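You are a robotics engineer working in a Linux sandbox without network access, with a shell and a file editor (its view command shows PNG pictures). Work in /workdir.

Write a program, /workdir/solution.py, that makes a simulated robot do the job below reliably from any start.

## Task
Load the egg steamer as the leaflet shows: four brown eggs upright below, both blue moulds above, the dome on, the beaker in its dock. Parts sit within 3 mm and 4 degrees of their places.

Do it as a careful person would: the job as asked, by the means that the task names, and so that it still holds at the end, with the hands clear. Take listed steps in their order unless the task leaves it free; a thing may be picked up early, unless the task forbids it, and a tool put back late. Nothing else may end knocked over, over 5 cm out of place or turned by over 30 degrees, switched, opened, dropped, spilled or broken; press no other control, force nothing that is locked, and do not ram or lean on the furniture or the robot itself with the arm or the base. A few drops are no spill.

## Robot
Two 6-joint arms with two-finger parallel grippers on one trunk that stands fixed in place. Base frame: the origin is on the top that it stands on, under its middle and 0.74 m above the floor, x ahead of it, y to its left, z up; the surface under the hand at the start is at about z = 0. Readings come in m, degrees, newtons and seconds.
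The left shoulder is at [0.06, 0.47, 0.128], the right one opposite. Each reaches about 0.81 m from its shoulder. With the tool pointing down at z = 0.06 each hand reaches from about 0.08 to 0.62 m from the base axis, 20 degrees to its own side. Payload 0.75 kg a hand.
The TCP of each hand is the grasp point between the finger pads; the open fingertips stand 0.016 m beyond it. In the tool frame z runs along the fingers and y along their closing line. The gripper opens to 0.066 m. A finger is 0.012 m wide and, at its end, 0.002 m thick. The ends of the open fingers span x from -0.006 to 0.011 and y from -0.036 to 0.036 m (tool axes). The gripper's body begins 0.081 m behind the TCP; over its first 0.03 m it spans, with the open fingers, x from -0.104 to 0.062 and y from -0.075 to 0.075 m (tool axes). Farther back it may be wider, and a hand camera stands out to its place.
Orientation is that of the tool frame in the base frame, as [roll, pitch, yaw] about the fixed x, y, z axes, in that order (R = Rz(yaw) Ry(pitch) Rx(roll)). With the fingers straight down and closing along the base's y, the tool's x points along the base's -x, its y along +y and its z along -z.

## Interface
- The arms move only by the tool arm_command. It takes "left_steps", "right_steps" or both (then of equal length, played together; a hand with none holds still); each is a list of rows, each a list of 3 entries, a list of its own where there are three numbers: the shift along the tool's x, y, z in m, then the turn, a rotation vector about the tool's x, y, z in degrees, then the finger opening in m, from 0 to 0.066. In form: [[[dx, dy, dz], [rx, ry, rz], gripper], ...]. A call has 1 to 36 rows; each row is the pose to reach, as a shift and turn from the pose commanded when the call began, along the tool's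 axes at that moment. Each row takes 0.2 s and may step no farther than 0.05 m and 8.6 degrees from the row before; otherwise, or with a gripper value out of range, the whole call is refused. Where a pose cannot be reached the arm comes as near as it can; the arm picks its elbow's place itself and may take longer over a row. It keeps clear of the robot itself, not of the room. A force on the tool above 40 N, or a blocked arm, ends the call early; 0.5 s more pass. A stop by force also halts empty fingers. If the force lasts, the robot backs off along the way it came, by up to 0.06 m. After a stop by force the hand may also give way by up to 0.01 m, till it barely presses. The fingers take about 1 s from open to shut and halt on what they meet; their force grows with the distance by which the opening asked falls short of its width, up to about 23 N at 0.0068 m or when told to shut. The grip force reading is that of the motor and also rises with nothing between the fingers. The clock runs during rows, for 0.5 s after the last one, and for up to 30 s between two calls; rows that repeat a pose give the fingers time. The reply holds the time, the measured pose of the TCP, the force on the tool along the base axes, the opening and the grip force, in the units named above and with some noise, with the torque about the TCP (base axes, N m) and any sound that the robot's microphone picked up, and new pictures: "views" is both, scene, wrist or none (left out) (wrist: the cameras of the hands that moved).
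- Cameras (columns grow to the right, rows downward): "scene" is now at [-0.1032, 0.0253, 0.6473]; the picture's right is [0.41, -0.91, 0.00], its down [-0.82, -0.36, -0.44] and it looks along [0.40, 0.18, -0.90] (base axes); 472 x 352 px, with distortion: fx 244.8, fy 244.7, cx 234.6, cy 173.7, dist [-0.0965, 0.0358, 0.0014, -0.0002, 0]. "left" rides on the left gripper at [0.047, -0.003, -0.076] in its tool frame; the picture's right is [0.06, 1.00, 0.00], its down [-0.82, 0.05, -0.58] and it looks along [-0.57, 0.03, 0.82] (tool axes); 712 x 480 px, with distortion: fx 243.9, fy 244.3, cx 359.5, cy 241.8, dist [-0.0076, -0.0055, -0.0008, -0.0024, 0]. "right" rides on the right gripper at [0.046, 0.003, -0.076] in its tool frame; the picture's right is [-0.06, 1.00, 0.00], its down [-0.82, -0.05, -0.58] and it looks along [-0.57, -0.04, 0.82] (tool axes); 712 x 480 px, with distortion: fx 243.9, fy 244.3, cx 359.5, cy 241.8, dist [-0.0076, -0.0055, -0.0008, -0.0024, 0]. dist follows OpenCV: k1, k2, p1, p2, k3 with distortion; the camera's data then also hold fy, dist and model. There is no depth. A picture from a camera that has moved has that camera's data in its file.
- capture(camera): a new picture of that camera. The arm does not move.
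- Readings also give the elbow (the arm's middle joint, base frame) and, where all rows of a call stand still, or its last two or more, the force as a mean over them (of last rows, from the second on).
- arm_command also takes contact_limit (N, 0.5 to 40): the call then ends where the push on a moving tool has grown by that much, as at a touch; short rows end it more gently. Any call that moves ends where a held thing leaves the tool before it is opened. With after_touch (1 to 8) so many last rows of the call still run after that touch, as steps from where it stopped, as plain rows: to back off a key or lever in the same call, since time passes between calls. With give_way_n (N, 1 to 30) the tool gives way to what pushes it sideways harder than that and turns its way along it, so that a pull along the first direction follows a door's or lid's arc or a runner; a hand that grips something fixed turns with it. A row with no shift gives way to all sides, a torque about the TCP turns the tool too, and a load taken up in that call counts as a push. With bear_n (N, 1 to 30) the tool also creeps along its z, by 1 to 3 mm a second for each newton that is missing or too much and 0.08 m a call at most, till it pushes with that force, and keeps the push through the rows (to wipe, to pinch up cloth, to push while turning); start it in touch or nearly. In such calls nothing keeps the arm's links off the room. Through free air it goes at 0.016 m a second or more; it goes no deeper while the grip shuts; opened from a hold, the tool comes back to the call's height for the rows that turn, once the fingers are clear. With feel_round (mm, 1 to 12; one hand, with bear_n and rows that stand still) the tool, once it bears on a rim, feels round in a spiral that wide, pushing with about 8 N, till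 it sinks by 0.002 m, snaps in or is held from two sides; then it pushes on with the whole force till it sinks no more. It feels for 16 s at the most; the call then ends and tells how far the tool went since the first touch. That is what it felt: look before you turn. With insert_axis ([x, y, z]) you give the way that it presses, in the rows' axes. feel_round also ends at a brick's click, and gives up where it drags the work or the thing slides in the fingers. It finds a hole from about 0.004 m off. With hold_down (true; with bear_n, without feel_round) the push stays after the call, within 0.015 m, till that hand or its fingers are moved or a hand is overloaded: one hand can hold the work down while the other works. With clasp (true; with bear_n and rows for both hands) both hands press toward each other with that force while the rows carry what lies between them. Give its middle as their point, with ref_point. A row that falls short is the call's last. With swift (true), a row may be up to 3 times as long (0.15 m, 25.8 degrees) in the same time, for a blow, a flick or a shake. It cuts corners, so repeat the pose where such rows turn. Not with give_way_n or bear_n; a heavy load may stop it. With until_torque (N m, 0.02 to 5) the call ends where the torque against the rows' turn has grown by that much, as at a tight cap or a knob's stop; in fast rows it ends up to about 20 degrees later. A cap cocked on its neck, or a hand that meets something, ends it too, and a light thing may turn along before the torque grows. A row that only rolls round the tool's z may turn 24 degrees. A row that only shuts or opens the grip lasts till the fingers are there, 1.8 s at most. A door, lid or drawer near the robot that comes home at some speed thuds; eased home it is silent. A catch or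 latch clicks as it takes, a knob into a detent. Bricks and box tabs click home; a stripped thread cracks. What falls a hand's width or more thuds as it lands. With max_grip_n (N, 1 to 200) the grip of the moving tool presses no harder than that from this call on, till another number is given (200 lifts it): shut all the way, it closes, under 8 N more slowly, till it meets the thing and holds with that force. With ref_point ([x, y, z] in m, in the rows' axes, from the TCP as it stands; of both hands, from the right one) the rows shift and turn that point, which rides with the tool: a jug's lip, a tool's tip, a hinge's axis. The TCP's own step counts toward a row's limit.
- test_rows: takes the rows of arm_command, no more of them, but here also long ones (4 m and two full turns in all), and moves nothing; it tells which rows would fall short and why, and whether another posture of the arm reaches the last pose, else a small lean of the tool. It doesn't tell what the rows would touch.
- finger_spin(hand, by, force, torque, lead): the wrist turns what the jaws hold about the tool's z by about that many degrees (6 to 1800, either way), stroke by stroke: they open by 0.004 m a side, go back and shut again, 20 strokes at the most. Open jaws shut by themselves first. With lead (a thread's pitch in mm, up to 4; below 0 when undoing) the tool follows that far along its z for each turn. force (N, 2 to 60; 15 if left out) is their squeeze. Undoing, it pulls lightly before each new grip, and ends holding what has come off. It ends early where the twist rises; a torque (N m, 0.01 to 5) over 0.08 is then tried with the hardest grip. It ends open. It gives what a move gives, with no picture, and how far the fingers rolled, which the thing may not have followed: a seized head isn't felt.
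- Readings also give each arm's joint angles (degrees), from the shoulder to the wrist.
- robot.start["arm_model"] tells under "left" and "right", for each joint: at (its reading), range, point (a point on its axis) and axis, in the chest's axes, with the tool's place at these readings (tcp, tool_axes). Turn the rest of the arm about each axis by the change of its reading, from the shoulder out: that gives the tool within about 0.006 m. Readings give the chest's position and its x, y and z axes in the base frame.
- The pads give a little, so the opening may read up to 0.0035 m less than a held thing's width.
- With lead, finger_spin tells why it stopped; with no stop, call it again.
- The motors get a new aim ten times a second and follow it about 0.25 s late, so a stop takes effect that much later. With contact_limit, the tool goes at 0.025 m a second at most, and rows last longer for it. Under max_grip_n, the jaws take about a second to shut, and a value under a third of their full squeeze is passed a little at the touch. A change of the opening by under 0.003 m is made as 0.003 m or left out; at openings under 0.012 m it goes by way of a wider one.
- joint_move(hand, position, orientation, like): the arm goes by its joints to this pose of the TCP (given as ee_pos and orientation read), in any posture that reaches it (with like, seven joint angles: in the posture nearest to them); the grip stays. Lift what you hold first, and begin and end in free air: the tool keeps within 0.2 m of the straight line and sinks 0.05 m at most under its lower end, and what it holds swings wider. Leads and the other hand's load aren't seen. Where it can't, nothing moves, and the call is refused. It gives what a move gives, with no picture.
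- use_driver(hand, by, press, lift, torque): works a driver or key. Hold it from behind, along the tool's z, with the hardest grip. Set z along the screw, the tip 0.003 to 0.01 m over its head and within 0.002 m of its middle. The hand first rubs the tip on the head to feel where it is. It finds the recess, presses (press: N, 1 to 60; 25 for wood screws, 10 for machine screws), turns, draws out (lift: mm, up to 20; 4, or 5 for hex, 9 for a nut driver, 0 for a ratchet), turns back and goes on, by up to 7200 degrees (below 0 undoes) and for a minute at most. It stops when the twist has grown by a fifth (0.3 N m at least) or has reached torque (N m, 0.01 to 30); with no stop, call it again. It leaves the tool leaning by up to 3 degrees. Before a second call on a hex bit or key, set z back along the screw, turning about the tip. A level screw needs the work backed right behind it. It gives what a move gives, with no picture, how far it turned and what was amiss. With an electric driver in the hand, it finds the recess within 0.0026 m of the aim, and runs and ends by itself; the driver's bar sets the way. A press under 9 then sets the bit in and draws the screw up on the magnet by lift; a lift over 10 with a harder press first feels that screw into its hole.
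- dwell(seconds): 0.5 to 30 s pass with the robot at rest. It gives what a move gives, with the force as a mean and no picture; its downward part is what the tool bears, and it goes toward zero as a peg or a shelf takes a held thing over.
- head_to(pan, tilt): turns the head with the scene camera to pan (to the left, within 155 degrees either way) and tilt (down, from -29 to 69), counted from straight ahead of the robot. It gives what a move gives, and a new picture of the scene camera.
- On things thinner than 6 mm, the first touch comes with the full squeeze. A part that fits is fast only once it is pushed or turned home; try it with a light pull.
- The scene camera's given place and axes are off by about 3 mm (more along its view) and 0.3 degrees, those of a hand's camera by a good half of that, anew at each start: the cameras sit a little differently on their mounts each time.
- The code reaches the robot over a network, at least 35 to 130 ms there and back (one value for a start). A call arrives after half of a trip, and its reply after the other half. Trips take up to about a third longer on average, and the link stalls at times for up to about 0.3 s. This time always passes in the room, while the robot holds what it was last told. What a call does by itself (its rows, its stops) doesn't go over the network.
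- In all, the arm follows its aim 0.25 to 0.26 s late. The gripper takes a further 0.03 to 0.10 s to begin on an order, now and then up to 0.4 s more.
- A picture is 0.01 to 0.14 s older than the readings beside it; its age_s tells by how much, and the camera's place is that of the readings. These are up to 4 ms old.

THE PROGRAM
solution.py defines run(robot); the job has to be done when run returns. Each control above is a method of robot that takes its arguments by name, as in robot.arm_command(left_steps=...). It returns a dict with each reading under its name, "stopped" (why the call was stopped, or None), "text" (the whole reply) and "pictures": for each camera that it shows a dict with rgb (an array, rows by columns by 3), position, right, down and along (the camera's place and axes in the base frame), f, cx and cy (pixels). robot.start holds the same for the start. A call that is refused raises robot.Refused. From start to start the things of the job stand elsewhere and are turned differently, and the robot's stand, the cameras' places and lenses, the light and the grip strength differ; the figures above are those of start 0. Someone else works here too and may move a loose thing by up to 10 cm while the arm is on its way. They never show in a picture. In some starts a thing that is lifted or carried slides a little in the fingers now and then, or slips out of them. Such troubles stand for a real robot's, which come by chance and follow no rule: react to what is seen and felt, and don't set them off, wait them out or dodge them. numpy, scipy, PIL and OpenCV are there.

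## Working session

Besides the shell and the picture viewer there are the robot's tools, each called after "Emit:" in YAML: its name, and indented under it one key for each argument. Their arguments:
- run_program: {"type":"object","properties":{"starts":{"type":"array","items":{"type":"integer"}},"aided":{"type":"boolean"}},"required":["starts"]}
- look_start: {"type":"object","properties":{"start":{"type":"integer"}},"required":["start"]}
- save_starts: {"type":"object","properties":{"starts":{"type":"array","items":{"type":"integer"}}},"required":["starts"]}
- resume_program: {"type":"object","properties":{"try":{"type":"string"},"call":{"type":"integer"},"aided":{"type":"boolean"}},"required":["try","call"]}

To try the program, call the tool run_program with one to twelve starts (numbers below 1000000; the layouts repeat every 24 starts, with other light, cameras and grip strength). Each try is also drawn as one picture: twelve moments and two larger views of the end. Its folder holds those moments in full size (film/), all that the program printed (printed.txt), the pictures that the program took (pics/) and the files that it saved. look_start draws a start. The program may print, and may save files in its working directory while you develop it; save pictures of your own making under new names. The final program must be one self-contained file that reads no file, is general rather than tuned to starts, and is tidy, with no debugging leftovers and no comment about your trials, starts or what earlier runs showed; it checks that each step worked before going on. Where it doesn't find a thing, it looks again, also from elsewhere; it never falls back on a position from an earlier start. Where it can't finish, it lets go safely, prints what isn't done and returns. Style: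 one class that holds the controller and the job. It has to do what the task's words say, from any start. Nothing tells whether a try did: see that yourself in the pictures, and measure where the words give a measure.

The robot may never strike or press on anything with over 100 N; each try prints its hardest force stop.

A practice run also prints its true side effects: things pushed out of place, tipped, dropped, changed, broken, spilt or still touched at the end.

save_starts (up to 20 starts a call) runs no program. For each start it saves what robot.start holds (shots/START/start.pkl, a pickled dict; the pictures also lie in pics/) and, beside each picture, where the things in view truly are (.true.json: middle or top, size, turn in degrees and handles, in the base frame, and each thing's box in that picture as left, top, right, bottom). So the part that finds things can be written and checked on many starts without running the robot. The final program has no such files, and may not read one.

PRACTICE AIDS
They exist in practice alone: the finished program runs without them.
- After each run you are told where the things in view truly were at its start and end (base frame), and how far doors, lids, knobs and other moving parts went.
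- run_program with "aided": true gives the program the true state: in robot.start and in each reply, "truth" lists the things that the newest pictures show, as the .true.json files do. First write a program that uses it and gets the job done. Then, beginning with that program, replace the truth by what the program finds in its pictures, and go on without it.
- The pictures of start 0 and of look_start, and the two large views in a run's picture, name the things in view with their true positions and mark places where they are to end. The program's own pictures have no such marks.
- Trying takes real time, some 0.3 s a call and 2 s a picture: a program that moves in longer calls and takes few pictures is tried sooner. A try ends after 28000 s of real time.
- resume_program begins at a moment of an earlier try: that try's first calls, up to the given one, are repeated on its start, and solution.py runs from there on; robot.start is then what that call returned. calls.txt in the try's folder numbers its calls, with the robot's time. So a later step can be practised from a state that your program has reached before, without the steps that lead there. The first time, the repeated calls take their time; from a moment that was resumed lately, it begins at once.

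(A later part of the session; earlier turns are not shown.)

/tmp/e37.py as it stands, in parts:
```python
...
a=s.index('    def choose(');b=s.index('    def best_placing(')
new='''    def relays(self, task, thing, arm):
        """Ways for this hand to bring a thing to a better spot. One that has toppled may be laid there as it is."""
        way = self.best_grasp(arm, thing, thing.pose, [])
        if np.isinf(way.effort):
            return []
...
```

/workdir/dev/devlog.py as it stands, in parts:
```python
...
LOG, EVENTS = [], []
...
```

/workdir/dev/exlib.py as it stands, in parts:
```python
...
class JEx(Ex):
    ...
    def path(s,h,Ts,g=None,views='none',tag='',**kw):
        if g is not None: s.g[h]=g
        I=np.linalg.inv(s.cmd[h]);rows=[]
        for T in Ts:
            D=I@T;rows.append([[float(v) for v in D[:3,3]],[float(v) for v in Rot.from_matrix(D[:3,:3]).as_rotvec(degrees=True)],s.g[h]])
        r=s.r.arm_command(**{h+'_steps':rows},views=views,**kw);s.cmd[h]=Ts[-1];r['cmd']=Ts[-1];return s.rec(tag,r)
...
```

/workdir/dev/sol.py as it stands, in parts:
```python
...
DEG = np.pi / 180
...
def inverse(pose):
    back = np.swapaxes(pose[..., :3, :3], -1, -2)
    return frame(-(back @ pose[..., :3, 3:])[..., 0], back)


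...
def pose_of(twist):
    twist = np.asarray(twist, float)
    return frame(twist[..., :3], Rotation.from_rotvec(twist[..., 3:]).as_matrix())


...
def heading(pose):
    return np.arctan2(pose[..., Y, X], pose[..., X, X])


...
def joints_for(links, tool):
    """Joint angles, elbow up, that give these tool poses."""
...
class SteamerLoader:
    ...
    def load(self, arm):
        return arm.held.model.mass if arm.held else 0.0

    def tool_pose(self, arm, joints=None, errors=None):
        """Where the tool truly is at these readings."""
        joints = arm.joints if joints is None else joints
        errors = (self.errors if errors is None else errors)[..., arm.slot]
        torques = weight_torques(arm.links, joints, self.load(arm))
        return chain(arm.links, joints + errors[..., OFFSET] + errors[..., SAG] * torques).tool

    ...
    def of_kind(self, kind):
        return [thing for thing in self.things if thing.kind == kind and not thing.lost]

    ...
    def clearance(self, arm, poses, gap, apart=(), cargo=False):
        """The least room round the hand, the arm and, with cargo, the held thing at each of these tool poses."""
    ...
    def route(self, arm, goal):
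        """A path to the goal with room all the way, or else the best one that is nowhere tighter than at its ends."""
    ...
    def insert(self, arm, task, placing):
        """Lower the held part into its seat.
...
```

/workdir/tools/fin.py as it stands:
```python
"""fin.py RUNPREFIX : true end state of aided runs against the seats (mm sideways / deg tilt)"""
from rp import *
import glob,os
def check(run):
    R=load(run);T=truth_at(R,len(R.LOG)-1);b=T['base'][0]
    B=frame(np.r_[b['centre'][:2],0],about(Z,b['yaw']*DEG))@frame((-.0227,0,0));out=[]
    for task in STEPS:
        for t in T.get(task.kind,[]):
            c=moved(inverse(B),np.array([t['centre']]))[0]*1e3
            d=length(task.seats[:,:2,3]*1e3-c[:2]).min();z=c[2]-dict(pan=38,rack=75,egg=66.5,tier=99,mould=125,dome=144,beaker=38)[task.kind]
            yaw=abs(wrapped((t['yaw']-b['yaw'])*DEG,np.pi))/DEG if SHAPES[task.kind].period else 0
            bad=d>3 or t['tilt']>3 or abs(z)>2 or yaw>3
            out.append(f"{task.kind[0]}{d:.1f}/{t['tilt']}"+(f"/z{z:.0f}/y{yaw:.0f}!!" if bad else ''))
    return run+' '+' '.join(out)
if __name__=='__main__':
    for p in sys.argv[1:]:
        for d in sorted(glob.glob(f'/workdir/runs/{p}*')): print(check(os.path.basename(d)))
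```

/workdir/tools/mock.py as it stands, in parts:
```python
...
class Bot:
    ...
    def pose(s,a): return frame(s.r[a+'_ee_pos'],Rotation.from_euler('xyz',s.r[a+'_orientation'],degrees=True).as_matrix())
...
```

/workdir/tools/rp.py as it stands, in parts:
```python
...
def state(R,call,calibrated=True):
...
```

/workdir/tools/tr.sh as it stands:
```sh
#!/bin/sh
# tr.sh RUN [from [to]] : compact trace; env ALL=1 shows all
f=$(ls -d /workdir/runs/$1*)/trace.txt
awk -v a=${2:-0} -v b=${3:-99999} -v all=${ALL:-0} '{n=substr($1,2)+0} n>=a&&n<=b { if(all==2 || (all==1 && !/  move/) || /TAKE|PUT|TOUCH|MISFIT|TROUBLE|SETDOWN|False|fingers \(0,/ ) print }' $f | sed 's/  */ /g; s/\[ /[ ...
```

```bash
cd /workdir; python tools/fin.py 041; n=$(tools/tr.sh 041_start82 | grep "PUT.*mould" | tail -1 | sed -E 's/^\[([0-9]+).*/\1/'); ALL=2 C=200 tools/tr.sh 041_start82 $((n)) $((n+45)) | grep -v "search S"
```

```text
041_start82 p0.8/0 r0.6/0 e0.5/0 e1.1/0 e0.1/1 e0.8/0 t0.9/0 m1.4/0 m4.6/64/z7/y0!! d4.4/4/z54/y1!! b301.1/0/z-8/y0!!
041_start84 p0.6/0 r1.7/0 e1.6/1 e1.4/1 e2.1/0 e1.9/1 t1.1/0 m2.9/0 m1.2/0 d2.1/0 b0.6/0
041_start86 p0.9/0 r0.7/0 e1.1/1 e0.5/1 e1.2/1 e1.2/0 t1.4/0 m1.5/0 m2.2/0 d2.0/0 b0.3/0
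041_start87 p1.1/0 r1.6/0 e1.4/0 e1.9/1 e1.4/0 e1.1/2 t1.2/0 m1.9/0 m1.1/0 d1.9/0 b1.1/0
041_start88 p1.4/0 r2.1/0 e0.8/0 e1.7/0 e1.2/2 e1.9/0 t0.4/0 m0.3/0 m1.4/0 d0.9/0 b0.9/0
041_start89 p0.8/0 r0.9/0 e0.7/0 e0.6/0 e0.5/1 e0.9/0 t0.8/0 m0.7/0 m1.8/0 d1.6/0 b1.0/0
041_start90 p1.2/0 r1.1/0 e1.4/0 e1.9/0 e0.9/1 e1.6/0 t1.2/0 m1.0/0 m2.3/0 d1.2/0 b1.2/0
041_start91 p1.7/0 r0.8/0 e1.1/1 e1.2/0 e0.5/1 e1.1/0 t0.8/0 m1.2/0 m0.6/0 d0.8/0 b0.8/0
041_start92 p0.6/0 r1.5/0 e1.7/1 e1.2/0 e1.9/1 e1.4/0 t1.7/0 m1.0/0 m1.7/0 d2.6/0 b0.9/0
041_start93 p2.0/0 r0.6/0 e1.0/1 e0.7/1 e0.5/0 e1.0/0 t1.4/0 m0.8/0 m1.6/0 d2.4/0 b1.2/0
041_start94 p1.7/0 r0.9/0 e1.5/0 e0.4/1 e0.9/1 e1.0/0 t0.5/0 m0.8/0 m0.7/0 d0.9/0 b0.9/0
041_start95 p1.9/0 r1.4/0 e2.1/2 e0.6/0 e2.3/0 e2.0/0 t1.4/0 m1.8/0 m0.3/0 d1.4/0 b0.5/0
[220 t332] see l mould* True n40 m0.82 s1 [-0.2 -0.4 0.1 -0.7 -0.6 -0.2] | true [112. -21. 44.] tilt 0 est-true [-4.6 0.2 0.3]
[220 t332] PUT left mould 1 0.0 0 effort 0.06 joints [-29.5 2. 104.9 0.8 73.6 36.3]
[221 t342] move l [370.3 247.8 203.2] miss [0.2 0.3 -0.1] [0.1 0.1 0.1] F [-4.3, 3.3, -3.1]
[222 t342] see l tier True n214 m0.86 s0 [-0.5 0.1 0.1 0.1 0.1 -0.] | true [371. 260. 99.] tilt 0 est-true [-4.8 2. -1.2]
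[223 t344] move l [370.4 297.7 158.3] miss [0.8 0.2 -0.3] [-0.1 0. -0.2] F [0.1, 0.1, 1.6]
[224 t344] see l base True n35 m0.70 s2 [0.7 -0. -0.6 0. 0. -0.3] 
[224 t344] see l tier True n122 m0.93 s1 [0.1 -0.5 -0.1 -0.2 0.1 0.] | true [371. 260. 99.] tilt 0 est-true [-4.7 2.2 -1.2]
[224 t344] see l mould* True n40 m0.80 s0 [-0.4 0.1 0.7 -0.4 0.4 -0.6] | true [376. 295. 145.] tilt 1 est-true [-4.6 2.8 -1.1]
[225 t346] move l [370.4 297.8 146.2] miss [0.8 0.2 -0.3] [0.3 -0. -0.1] F [1.1, 0.6, 2.4]
[226 t347] move l [370.4 297.8 140.3] miss [0.2 0. -1.2] [0.2 0.1 0.] F [-0.6, 0.3, 0.9]
[227 t348] move l [370.4 297.8 135.7] miss [0.4 -0. 1.9] [-0.1 -0.1 0.] F [2.6, -1.4, 3.8]
[227 t348] TOUCH 1.9
[228 t348] see l base True n50 m0.69 s5 [0.6 0.4 -1.8 -0.1 -0.2 0.1] 
[228 t348] see l tier True n136 m0.84 s1 [-0.1 0.1 -0. -0.2 -0. -0.] | true [371. 260. 99.] tilt 0 est-true [-4.9 2.2 -0.9]
[228 t348] see l mould* True n40 m0.82 s1 [-0.3 -0.2 1. -1. 0.1 -0.4] | true [376. 296. 125.] tilt 0 est-true [-5. 1.7 -1.3]
[228 t348] MISFIT mould* [1.1 0.3 0.6 0.] [1.1 -0. -0.8 -0.6 -0.] | true [376. 296. 125.] tilt 0 est-true [-5. 1.7 -1.3]
[229 t350] fingers (0.05366666666666667,) gap 0.0542 0.3
[230 t352] move l [370.2 297.7 181.4] miss [0.4 -0.4 0.2] [0. -0. 0.1] F [1.4, -0.6, -3.1]
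[231 t353] move l [370.7 297.8 181.6] miss [-0.1 -0.5 0.2] [-0.1 -0.1 0.] F [-0.3, -0.2, -1.1]
[232 t353] see l base True n50 m0.69 s2 [0.4 0.4 -1.3 -0. -0.1 0.1] 
[232 t353] see l tier True n186 m0.81 s0 [0.1 0.1 0.3 0.1 -0. -0.] | true [371. 260. 99.] tilt 0 est-true [-4.9 2.3 -0.7]
[232 t353] see l mould True n68 m0.87 s1 [0.3 1. 2.5 0.8 0.2 0.] | true [375. 295. 125.] tilt 0 est-true [-4.2 2.8 -1.7]
[232 t353] MISFIT mould [0.9 0.5 0.2 0.] [-0.1 -0.8 -1.3 0.2 -0.1] | true [375. 295. 125.] tilt 0 est-true [-4.2 2.8 -1.7]
[233 t353] see S base True n173 m0.75 s4 [-1.9 2. -0.7 0.9 0.8 0.2] 
[233 t353] see S holder True n145 m0.92 s2 [-0.1 0.7 -1.2 0.1 0.9 -0.4] 
[233 t353] CHOOSE dome left 0.27 cpu 0.1
[234 t360] move l [342. 568.3 110.9] miss [-0.6 -0.6 -0.2] [0.1 -0.1 -0.] F [0.9, 1.3, 2.3]
[235 t360] VOTE dome 42 -> 42 [50. -5.] False
[235 t360] see l dome True n148 m0.73 s6 [-1.5 -0.3 0.2 -0.2 0.3 1.] | true [299. 615. 34.] tilt 0 est-true [-6.7 3.8 -0.5]
[236 t363] move l [291.7 617.8 105.9] miss [-0.3 -0.4 0.1] [-0.1 -0.3 -0.] F [4.3, 1.5, 0.7]
[237 t363] see l dome True n174 m0.69 s2 [-0.7 -0.3 0.4 0.2 0. 0.2] | true [299. 615. 34.] tilt 0 est-true [-6.7 3.4 -0.5]
[237 t363] TAKE left dome [292.3 618.4 0.] joints [29. -11.8 136.5 6.6 46.6 -32.8] lean 10
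[238 t365] move l [291.7 617.4 65.9] miss [0.2 -0.9 -0.5] [-0.2 -0.2 -0.1] F [0.0, 0.2, 3.5]
[239 t365] see l dome True n145 m0.75 s1 [-0.2 0.1 0.4 0.2 0.1 0.1] | true [299. 615. 34.] tilt 0 est-true [-6.8 3.4 -0.5]
[240 t367] fingers (0, 200) gap 0.0266 30.2
[241 t368] move l [291.3 617.6 94.8] miss [-0.6 0.4 -0.1] [0.1 0.1 0.1] F [1.0, 1.5, -4.7]
[242 t368] see l dome* True n113 m0.83 s1 [0.2 -0.1 0.4 0.2 -0.1 -0.] | true [298. 616. 63.] tilt 0 est-true [-6.8 2.9 0.5]
[242 t368] PUT left dome 0 0.0 0 effort 0.18 joints [-29.8 -1.2 102.4 -8.1 72.9 53.2]
[243 t375] move l [206.3 213.5 210.9] miss [0.3 0.2 -1.1] [-0.1 0.1 0.3] F [-2.6, 3.3, -4.5]
[244 t375] see l tier True n147 m0.83 s1 [-0.6 -0.6 0.5 -0.3 -0. -0.] | true [371. 260. 99.] tilt 0 est-true [-4.9 2.2 -0.8]
[245 t378] move l [366.3 263.5 196.] miss [1.4 1.1 -0.1] [-0. 0.1 0.1] F [0.9, -0.1, 2.4]
[246 t378] see l tier None | true [371. 260. 99.] tilt 0 est-true [-4.9 2.2 -0.8]
[246 t378] see l dome* True n113 m0.77 s19 n113 m0.75 s1 [0.5 0.7 0.3 0.6 0.1 3.5] | true [373. 259. 165.] tilt 1 est-true [-4.6 2.9 -0.1]
[247 t380] move l [367.9 262.3 190.7] miss [0.1 -0. -0.] [0.2 0.2 -0.] F [-5.1, 2.6, -3.6]
[248 t384] move l [368.6 261.5 176.6] miss [-1.3 -1.3 3.6] [-0.3 -0.1 -0.2] F [4.3, -4.1, 5.0]
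[249 t386] move l [365.5 265.3 176.6] miss [0. -1.9 4.1] [-0.5 -0.6 -0.4] F [5.7, -4.0, 4.5]
[249 t386] LEAD True | true [371. 260. 150.] tilt 5 est-true [-5.3 1.1 0.1]
[250 t387] move l [366.4 264.2 175.2] miss [0.2 -0.9 4.6] [-0.5 -0.8 -0.5] F [-1.9, 0.2, 8.5]
[250 t387] TOUCH 8.7
[251 t387] see l tier None | true [371. 259. 99.] tilt 0 est-true [-4.9 3.2 -0.8]
[251 t387] see l dome* True n112 m0.54 s13 n114 m0.75 s0 [-4.7 -1.3 0.2 -1.3 4.9 0.2] | true [372. 260. 149.] tilt 5 est-true [-4.9 2.5 0.3]
[251 t387] MISFIT dome* [0.9 6.3 4.5 0.2] [-3.1 0.6 6.4 -0.4 4.5] | true [372. 260. 149.] tilt 5 est-true [-4.9 2.5 0.3]
[252 t389] move l [367.1 259.5 178.9] miss [-0.5 0.3 1.6] [-0. 0. 0.4] F [-8.8, 5.2, 1.6]
[253 t389] see l tier None | true [371. 259. 99.] tilt 0 est-true [-4.9 3.2 -0.8]
[253 t389] see l dome* True n114 m0.74 s0 [-0.4 -0.2 0.1 -0.3 0.4 -0.] | true [372. 256. 150.] tilt 5 est-true [-4.6 2.8 -0.1]
[254 t391] move l [367.3 264.6 174.9] miss [-0.9 -0.8 4.6] [-0.4 -0.6 -0.4] F [2.8, -2.1, 6.2]
[254 t391] TOUCH 8.6
[255 t391] see l tier None | true [371. 259. 99.] tilt 0 est-true [-4.9 3.2 -0.8]
[255 t391] see l dome* True n111 m0.69 s28 n112 m0.70 s0 [-4.7 -1.1 0.2 -1. 4.8 0.1] | true [372. 260. 149.] tilt 5 est-true [-4.8 2. 0.4]
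[255 t391] MISFIT dome* [0.9 6.4 4.6 0.2] [-2.7 0.8 6.5 -0.2 4.6] | true [372. 260. 149.] tilt 5 est-true [-4.8 2. 0.4]
[256 t393] move l [366.9 259.7 178.7] miss [-0.7 0.8 1.4] [-0.1 -0. 0.3] F [-8.5, 5.5, 2.3]
[257 t393] see l tier None | true [371. 259. 99.] tilt 0 est-true [-4.9 3.2 -0.8]
[257 t393] see l dome* True n111 m0.67 s0 [-0.4 -0.1 -0. 0. 0.5 0.1] | true [372. 256. 150.] tilt 5 est-true [-4.9 2.7 -0.3]
[258 t394] move l [367.4 265.2 174.5] miss [-0.8 -1.9 5.] [-0.4 -0.6 -0.4] F [2.6, -1.9, 4.3]
[258 t394] TOUCH 9.0
[259 t394] see l tier None | true [371. 259. 99.] tilt 0 est-true [-4.9 3.2 -0.8]
[259 t394] see l dome* True n111 m0.61 s30 n109 m0.61 s0 [-4.8 -1.1 0.2 -1.2 5. 0.1] | true [372. 259. 149.] tilt 5 est-true [-4.7 2.2 0.4]
[259 t394] MISFIT dome* [1.4 6.4 4.6 0.2] [-1.8 0.8 6.5 -0.5 4.6] | true [372. 259. 149.] tilt 5 est-true [-4.7 2.2 0.4]
[260 t396] move l [366.3 266.4 191.7] miss [-0.5 0.3 0.2] [0.3 -0. -0.2] F [5.8, -2.7, 0.0]
[261 t396] see l tier None | true [371. 259. 99.] tilt 0 est-true [-4.9 3.2 -0.8]
[261 t396] see l dome* True n112 m0.66 s0 [-0.1 -0. 0.1 0. -0. -0.1] | true [372. 259. 162.] tilt 0 est-true [-5.4 3. 0.2]
[262 t398] move l [367.8 264.6 189.8] miss [-0.1 0.7 -0.3] [-0. 0. -0.1] F [-4.4, 2.0, -3.2]
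[263 t402] move l [368.5 263.7 175.6] miss [-1.8 -1.3 3.8] [-0.1 -0.1 -0.1] F [2.1, 0.3, 4.9]
[264 t404] move l [365.4 267.5 175.7] miss [0.3 -2.8 3.9] [-0.4 -0.8 -0.7] F [5.6, -2.3, 4.3]
[264 t404] LEAD True | true [372. 259. 149.] tilt 5 est-true [-5.9 1.2 1.]
[265 t405] move l [366.3 266.4 174.1] miss [-0.1 -2.8 4.7] [-0.5 -0.8 -0.2] F [-2.6, 1.7, 8.9]
[265 t405] TOUCH 8.6
```

```bash
cd /workdir; python - <<'E'
import sys; sys.path.insert(0,'/workdir/tools')
from rp import *
R=load('041_start82')
for n in (232,233,242,244,246,251,261):
    print(n,[(t['centre'],t['tilt']) for t in R.LOG[n][2]['truth'] if 'mould' in t['name']])
ims=[cv2.imread(R.pic[n])[0:400,100:620] for n in (244,246,251)]
cv2.imwrite('/tmp/a.png',cv2.resize(np.hstack(ims),None,fx=.85,fy=.85))
for n in range(243,250): print(n,R.LOG[n][0],R.LOG[n][2].get('heard'),R.LOG[n][2].get('stopped'))
E
ALL=2 C=200 tools/tr.sh 041_start82 266 330 | grep -v "search S\|see l tier\|  move\| move l" | head -30
```

```text
232 [([0.368, 0.224, 0.125], 0), ([0.375, 0.295, 0.125], 0)]
233 [([0.368, 0.224, 0.125], 0), ([0.375, 0.295, 0.125], 0)]
242 [([0.368, 0.224, 0.125], 0), ([0.375, 0.295, 0.125], 0)]
244 [([0.368, 0.224, 0.125], 0), ([0.375, 0.295, 0.125], 0)]
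246 [([0.368, 0.224, 0.125], 0), ([0.376, 0.304, 0.133], 57)]
251 [([0.368, 0.224, 0.125], 0), ([0.378, 0.3, 0.132], 63)]
261 [([0.368, 0.224, 0.125], 0), ([0.375, 0.3, 0.132], 64)]
243 arm_command None None
244 capture None None
245 arm_command None None
246 capture None None
247 arm_command None None
248 arm_command None None
249 arm_command None None
[266 t405] see l dome* True n114 m0.45 s15 n116 m0.58 s0 [-4.8 -1.1 0.1 -1.2 5.3 0.3] | true [372. 258. 149.] tilt 5 est-true [-5. 1.9 0.1]
[266 t405] MISFIT dome* [2.3 6.1 4.8 0.1] [-0.7 0.8 6.2 -0.3 4.8] | true [372. 258. 149.] tilt 5 est-true [-5. 1.9 0.1]
[268 t407] see l dome* True n117 m0.58 s1 n119 m0.58 s0 [-0.4 -0.1 -0. -0.2 0.5 0.] | true [372. 256. 150.] tilt 5 est-true [-4.6 2.4 -0.2]
[269 t409] TOUCH 8.8
[270 t409] see l dome* True n113 m0.47 s16 n116 m0.59 s0 [-5. -1.2 0.4 -1.1 4.9 0.1] | true [372. 257. 149.] tilt 5 est-true [-4.9 2.7 0.3]
[270 t409] MISFIT dome* [2.6 6.3 4.6 0.1] [-0.3 0.9 6.4 -0.4 4.6] | true [372. 257. 149.] tilt 5 est-true [-4.9 2.7 0.3]
[272 t411] see l dome* True n121 m0.60 s0 [-0.5 -0.2 0. -0.2 0.5 -0.1] | true [372. 256. 150.] tilt 5 est-true [-4.7 2.2 0.1]
[273 t413] TOUCH 9.1
[274 t413] see l dome* True n119 m0.35 s8 n118 m0.57 s1 [-4.7 -0.8 0.4 -1.2 4.9 0.2] | true [372. 257. 149.] tilt 5 est-true [-4.6 2.4 0.5]
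[274 t413] MISFIT dome* [3. 6.5 4.6 0.1] [-0. 1. 6.7 -0.6 4.5] | true [372. 257. 149.] tilt 5 est-true [-4.6 2.4 0.5]
[276 t415] see l dome* True n126 m0.70 s0 [-0.2 -0. -0.1 0. 0.3 -0.1] | true [372. 259. 162.] tilt 1 est-true [-5.2 2.5 0.5]
[279 t423] LEAD True | true [371. 261. 150.] tilt 5 est-true [-5.4 1.3 0.]
[280 t424] TOUCH 8.5
[281 t424] see l dome* True n123 m0.41 s14 n125 m0.47 s2 [-1.5 -1.6 -0. -0.9 5.1 0.2] | true [373. 261. 149.] tilt 5 est-true [-6. -1.3 0.2]
[281 t424] MISFIT dome* [2.5 6.2 4.5 0.2] [-0.3 0.9 6.3 -0.3 4.5] | true [373. 261. 149.] tilt 5 est-true [-6. -1.3 0.2]
[283 t426] see l dome* True n123 m0.49 s1 n121 m0.50 s1 [-1.1 -0.7 -0.2 0.6 0.8 -0.1] | true [372. 257. 150.] tilt 5 est-true [-5. -1.8 -0.3]
[284 t428] TOUCH 8.9
[285 t428] see l dome* True n123 m0.32 s10 n124 m0.40 s1 [-2.5 -0.8 -0.9 -1.8 3.3 2.8] | true [372. 257. 149.] tilt 5 est-true [-4.7 -2.5 -0.4]
[285 t428] MISFIT dome* [7.7 5.6 3.3 2.6] [5.8 1. 5.6 -1.5 2.9] | true [372. 257. 149.] tilt 5 est-true [-4.7 -2.5 -0.4]
[287 t430] see l dome* True n115 m0.46 s5 n118 m0.45 s2 [-2.2 0.7 0.9 0.1 2.9 -3.1] | true [373. 255. 151.] tilt 6 est-true [-4.3 -2.5 -0.9]
[288 t433] TOUCH 8.2
[289 t433] see l dome* True n118 m0.33 s5 n119 m0.57 s2 [-9.1 -0.3 1.1 0.8 5.4 -2.2] | true [371. 258. 149.] tilt 5 est-true [-4.8 2.1 0.4]
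[289 t433] MISFIT dome* [2. 6.4 4.8 2.1] [-0.8 0.3 6.5 0.3 4.8] | true [371. 258. 149.] tilt 5 est-true [-4.8 2.1 0.4]
[291 t434] see l dome* True n135 m0.62 s0 [-0.3 0. 0.1 -0.1 0.3 -0.3] | true [372. 259. 161.] tilt 0 est-true [-4.9 2.2 1.1]
[296 t444] LEAD True | true [371. 259. 150.] tilt 5 est-true [-6. 1. -0.1]
[297 t445] TOUCH 8.6
[298 t445] see l dome* True n133 m0.28 s4 n145 m0.41 s1 [-3.1 -1.1 0.4 -0.7 5.3 1.2] | true [372. 258. 149.] tilt 5 est-true [-5.5 0.1 0.6]
[298 t445] MISFIT dome* [4. 6.6 4.6 1.2] [1.3 0.7 6.7 -0. 4.6] | true [372. 258. 149.] tilt 5 est-true [-5.5 0.1 0.6]
[300 t447] see l dome* True n147 m0.46 s5 n145 m0.44 s0 [-0.4 -0. -0. -0. 0.4 -0.5] | true [372. 256. 149.] tilt 5 est-true [-5.1 1. 1.1]
[301 t449] TOUCH 8.9
```

View /tmp/a.png

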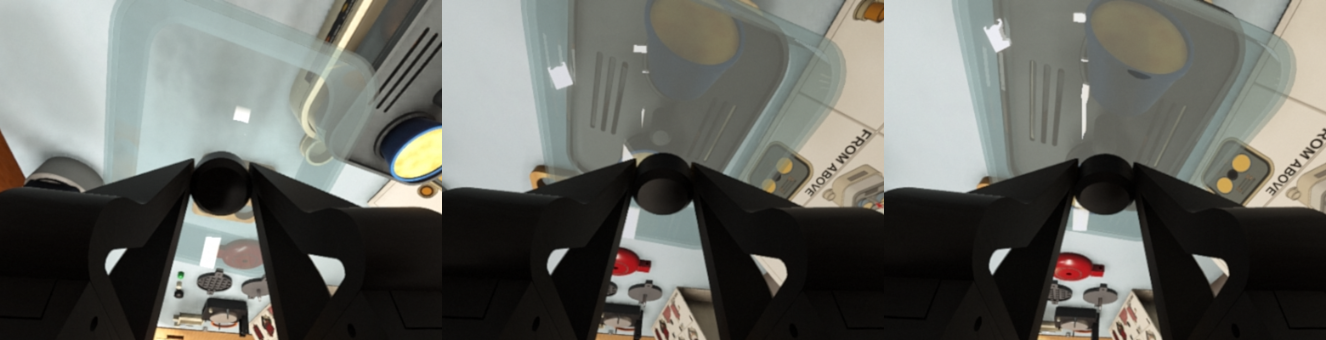

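```bash
cd /workdir; cat > /tmp/s44.py <<'E'
import sys; sys.path.insert(0,'/workdir/tools')
from rp import *
np.set_printoptions(precision=1,suppress=True,linewidth=200)
R=load(sys.argv[1]);c=int(sys.argv[2])
mv=[e for e in R.EV if e['ev']=='move' and e['call']==c][0]
f=[e for e in R.EV if e['ev']=='fit' and e['call']<c][-1]
j,v=state(R,f['call']);arm=j.arms[mv['arm']=='right']
others=f['others']+[(f['kind'],f['place'])]
for t in j.things: t.lost=True
for k,P in others:
    t=next(t for t in j.things if t.kind==k and t.lost);t.pose,t.lost=P,False
d=j.of_kind(sys.argv[3])[0];arm.held=d;d.pose=inverse(j.tool_pose(arm))@d.pose;d.holder=arm;arm.opening=0
j.table_edge=.7
rows=R.LOG[c][1][arm.name+'_steps'];A=mv['before'][1]
aims=np.array([A@pose_of(np.r_[r[0],np.array(r[1])*DEG]) for r in rows])
T=j.tool_pose(arm,joints_for(arm.links,aims))
for t,cl in zip(T,j.clearance(arm,T,arm.gap,cargo=True)): print(t[:3,3]*1e3,round(heading(t)/DEG),'dome',(t@d.pose)[:3,3]*1e3,round(cl*1e3,1))
p=j.route(arm,mv['goal']);print(np.c_[p[:,:3,3]*1e3,j.clearance(arm,p,arm.gap,cargo=True)*1e3][::2])
print([t.pose[:3,3]*1e3 for t in j.of_kind('mould')])
E
python /tmp/s44.py 041_start82 245 dome
```

```text
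[207.8 212.  236.2] 99 dome [208.7 208.8 171.8] 30.0
[223.5 215.3 235.6] 99 dome [223.8 213.  171.2] 30.0
[248.4 223.3 235.7] 99 dome [248.8 221.  171.2] 30.0
[278.8 233.  235.8] 99 dome [279.3 230.7 171.4] 30.0
[311.3 243.4 236. ] 99 dome [312.  241.2 171.5] 29.4
[341.7 253.3 236.1] 99 dome [342.5 251.2 171.7] 30.0
[366.6 261.3 236.3] 99 dome [367.5 259.2 171.9] 30.0
[367.6 262.8 213.9] 99 dome [368.1 260.9 149.5] 12.4
[367.7 262.7 198.2] 99 dome [368.1 260.9 133.8] 6.1
[367.7 262.7 198.2] 99 dome [368.1 260.9 133.8] 6.1
[[207.3 213.1 209.6  30. ]
 [207.3 213.1 229.6  30. ]
 [220.5 217.3 229.6  30. ]
 [247.  225.7 229.6  30. ]
 [273.5 234.1 229.6  28.2]
 [300.  242.5 229.6  22.3]
 [326.5 250.9 229.6  26.9]
 [353.  259.3 229.6  26.9]
 [366.3 263.5 229.6  27.8]
 [366.3 263.5 207.2   8.4]]
[array([363.6, 225.8, 107.4]), array([370.8, 297.8, 108.2])]
```

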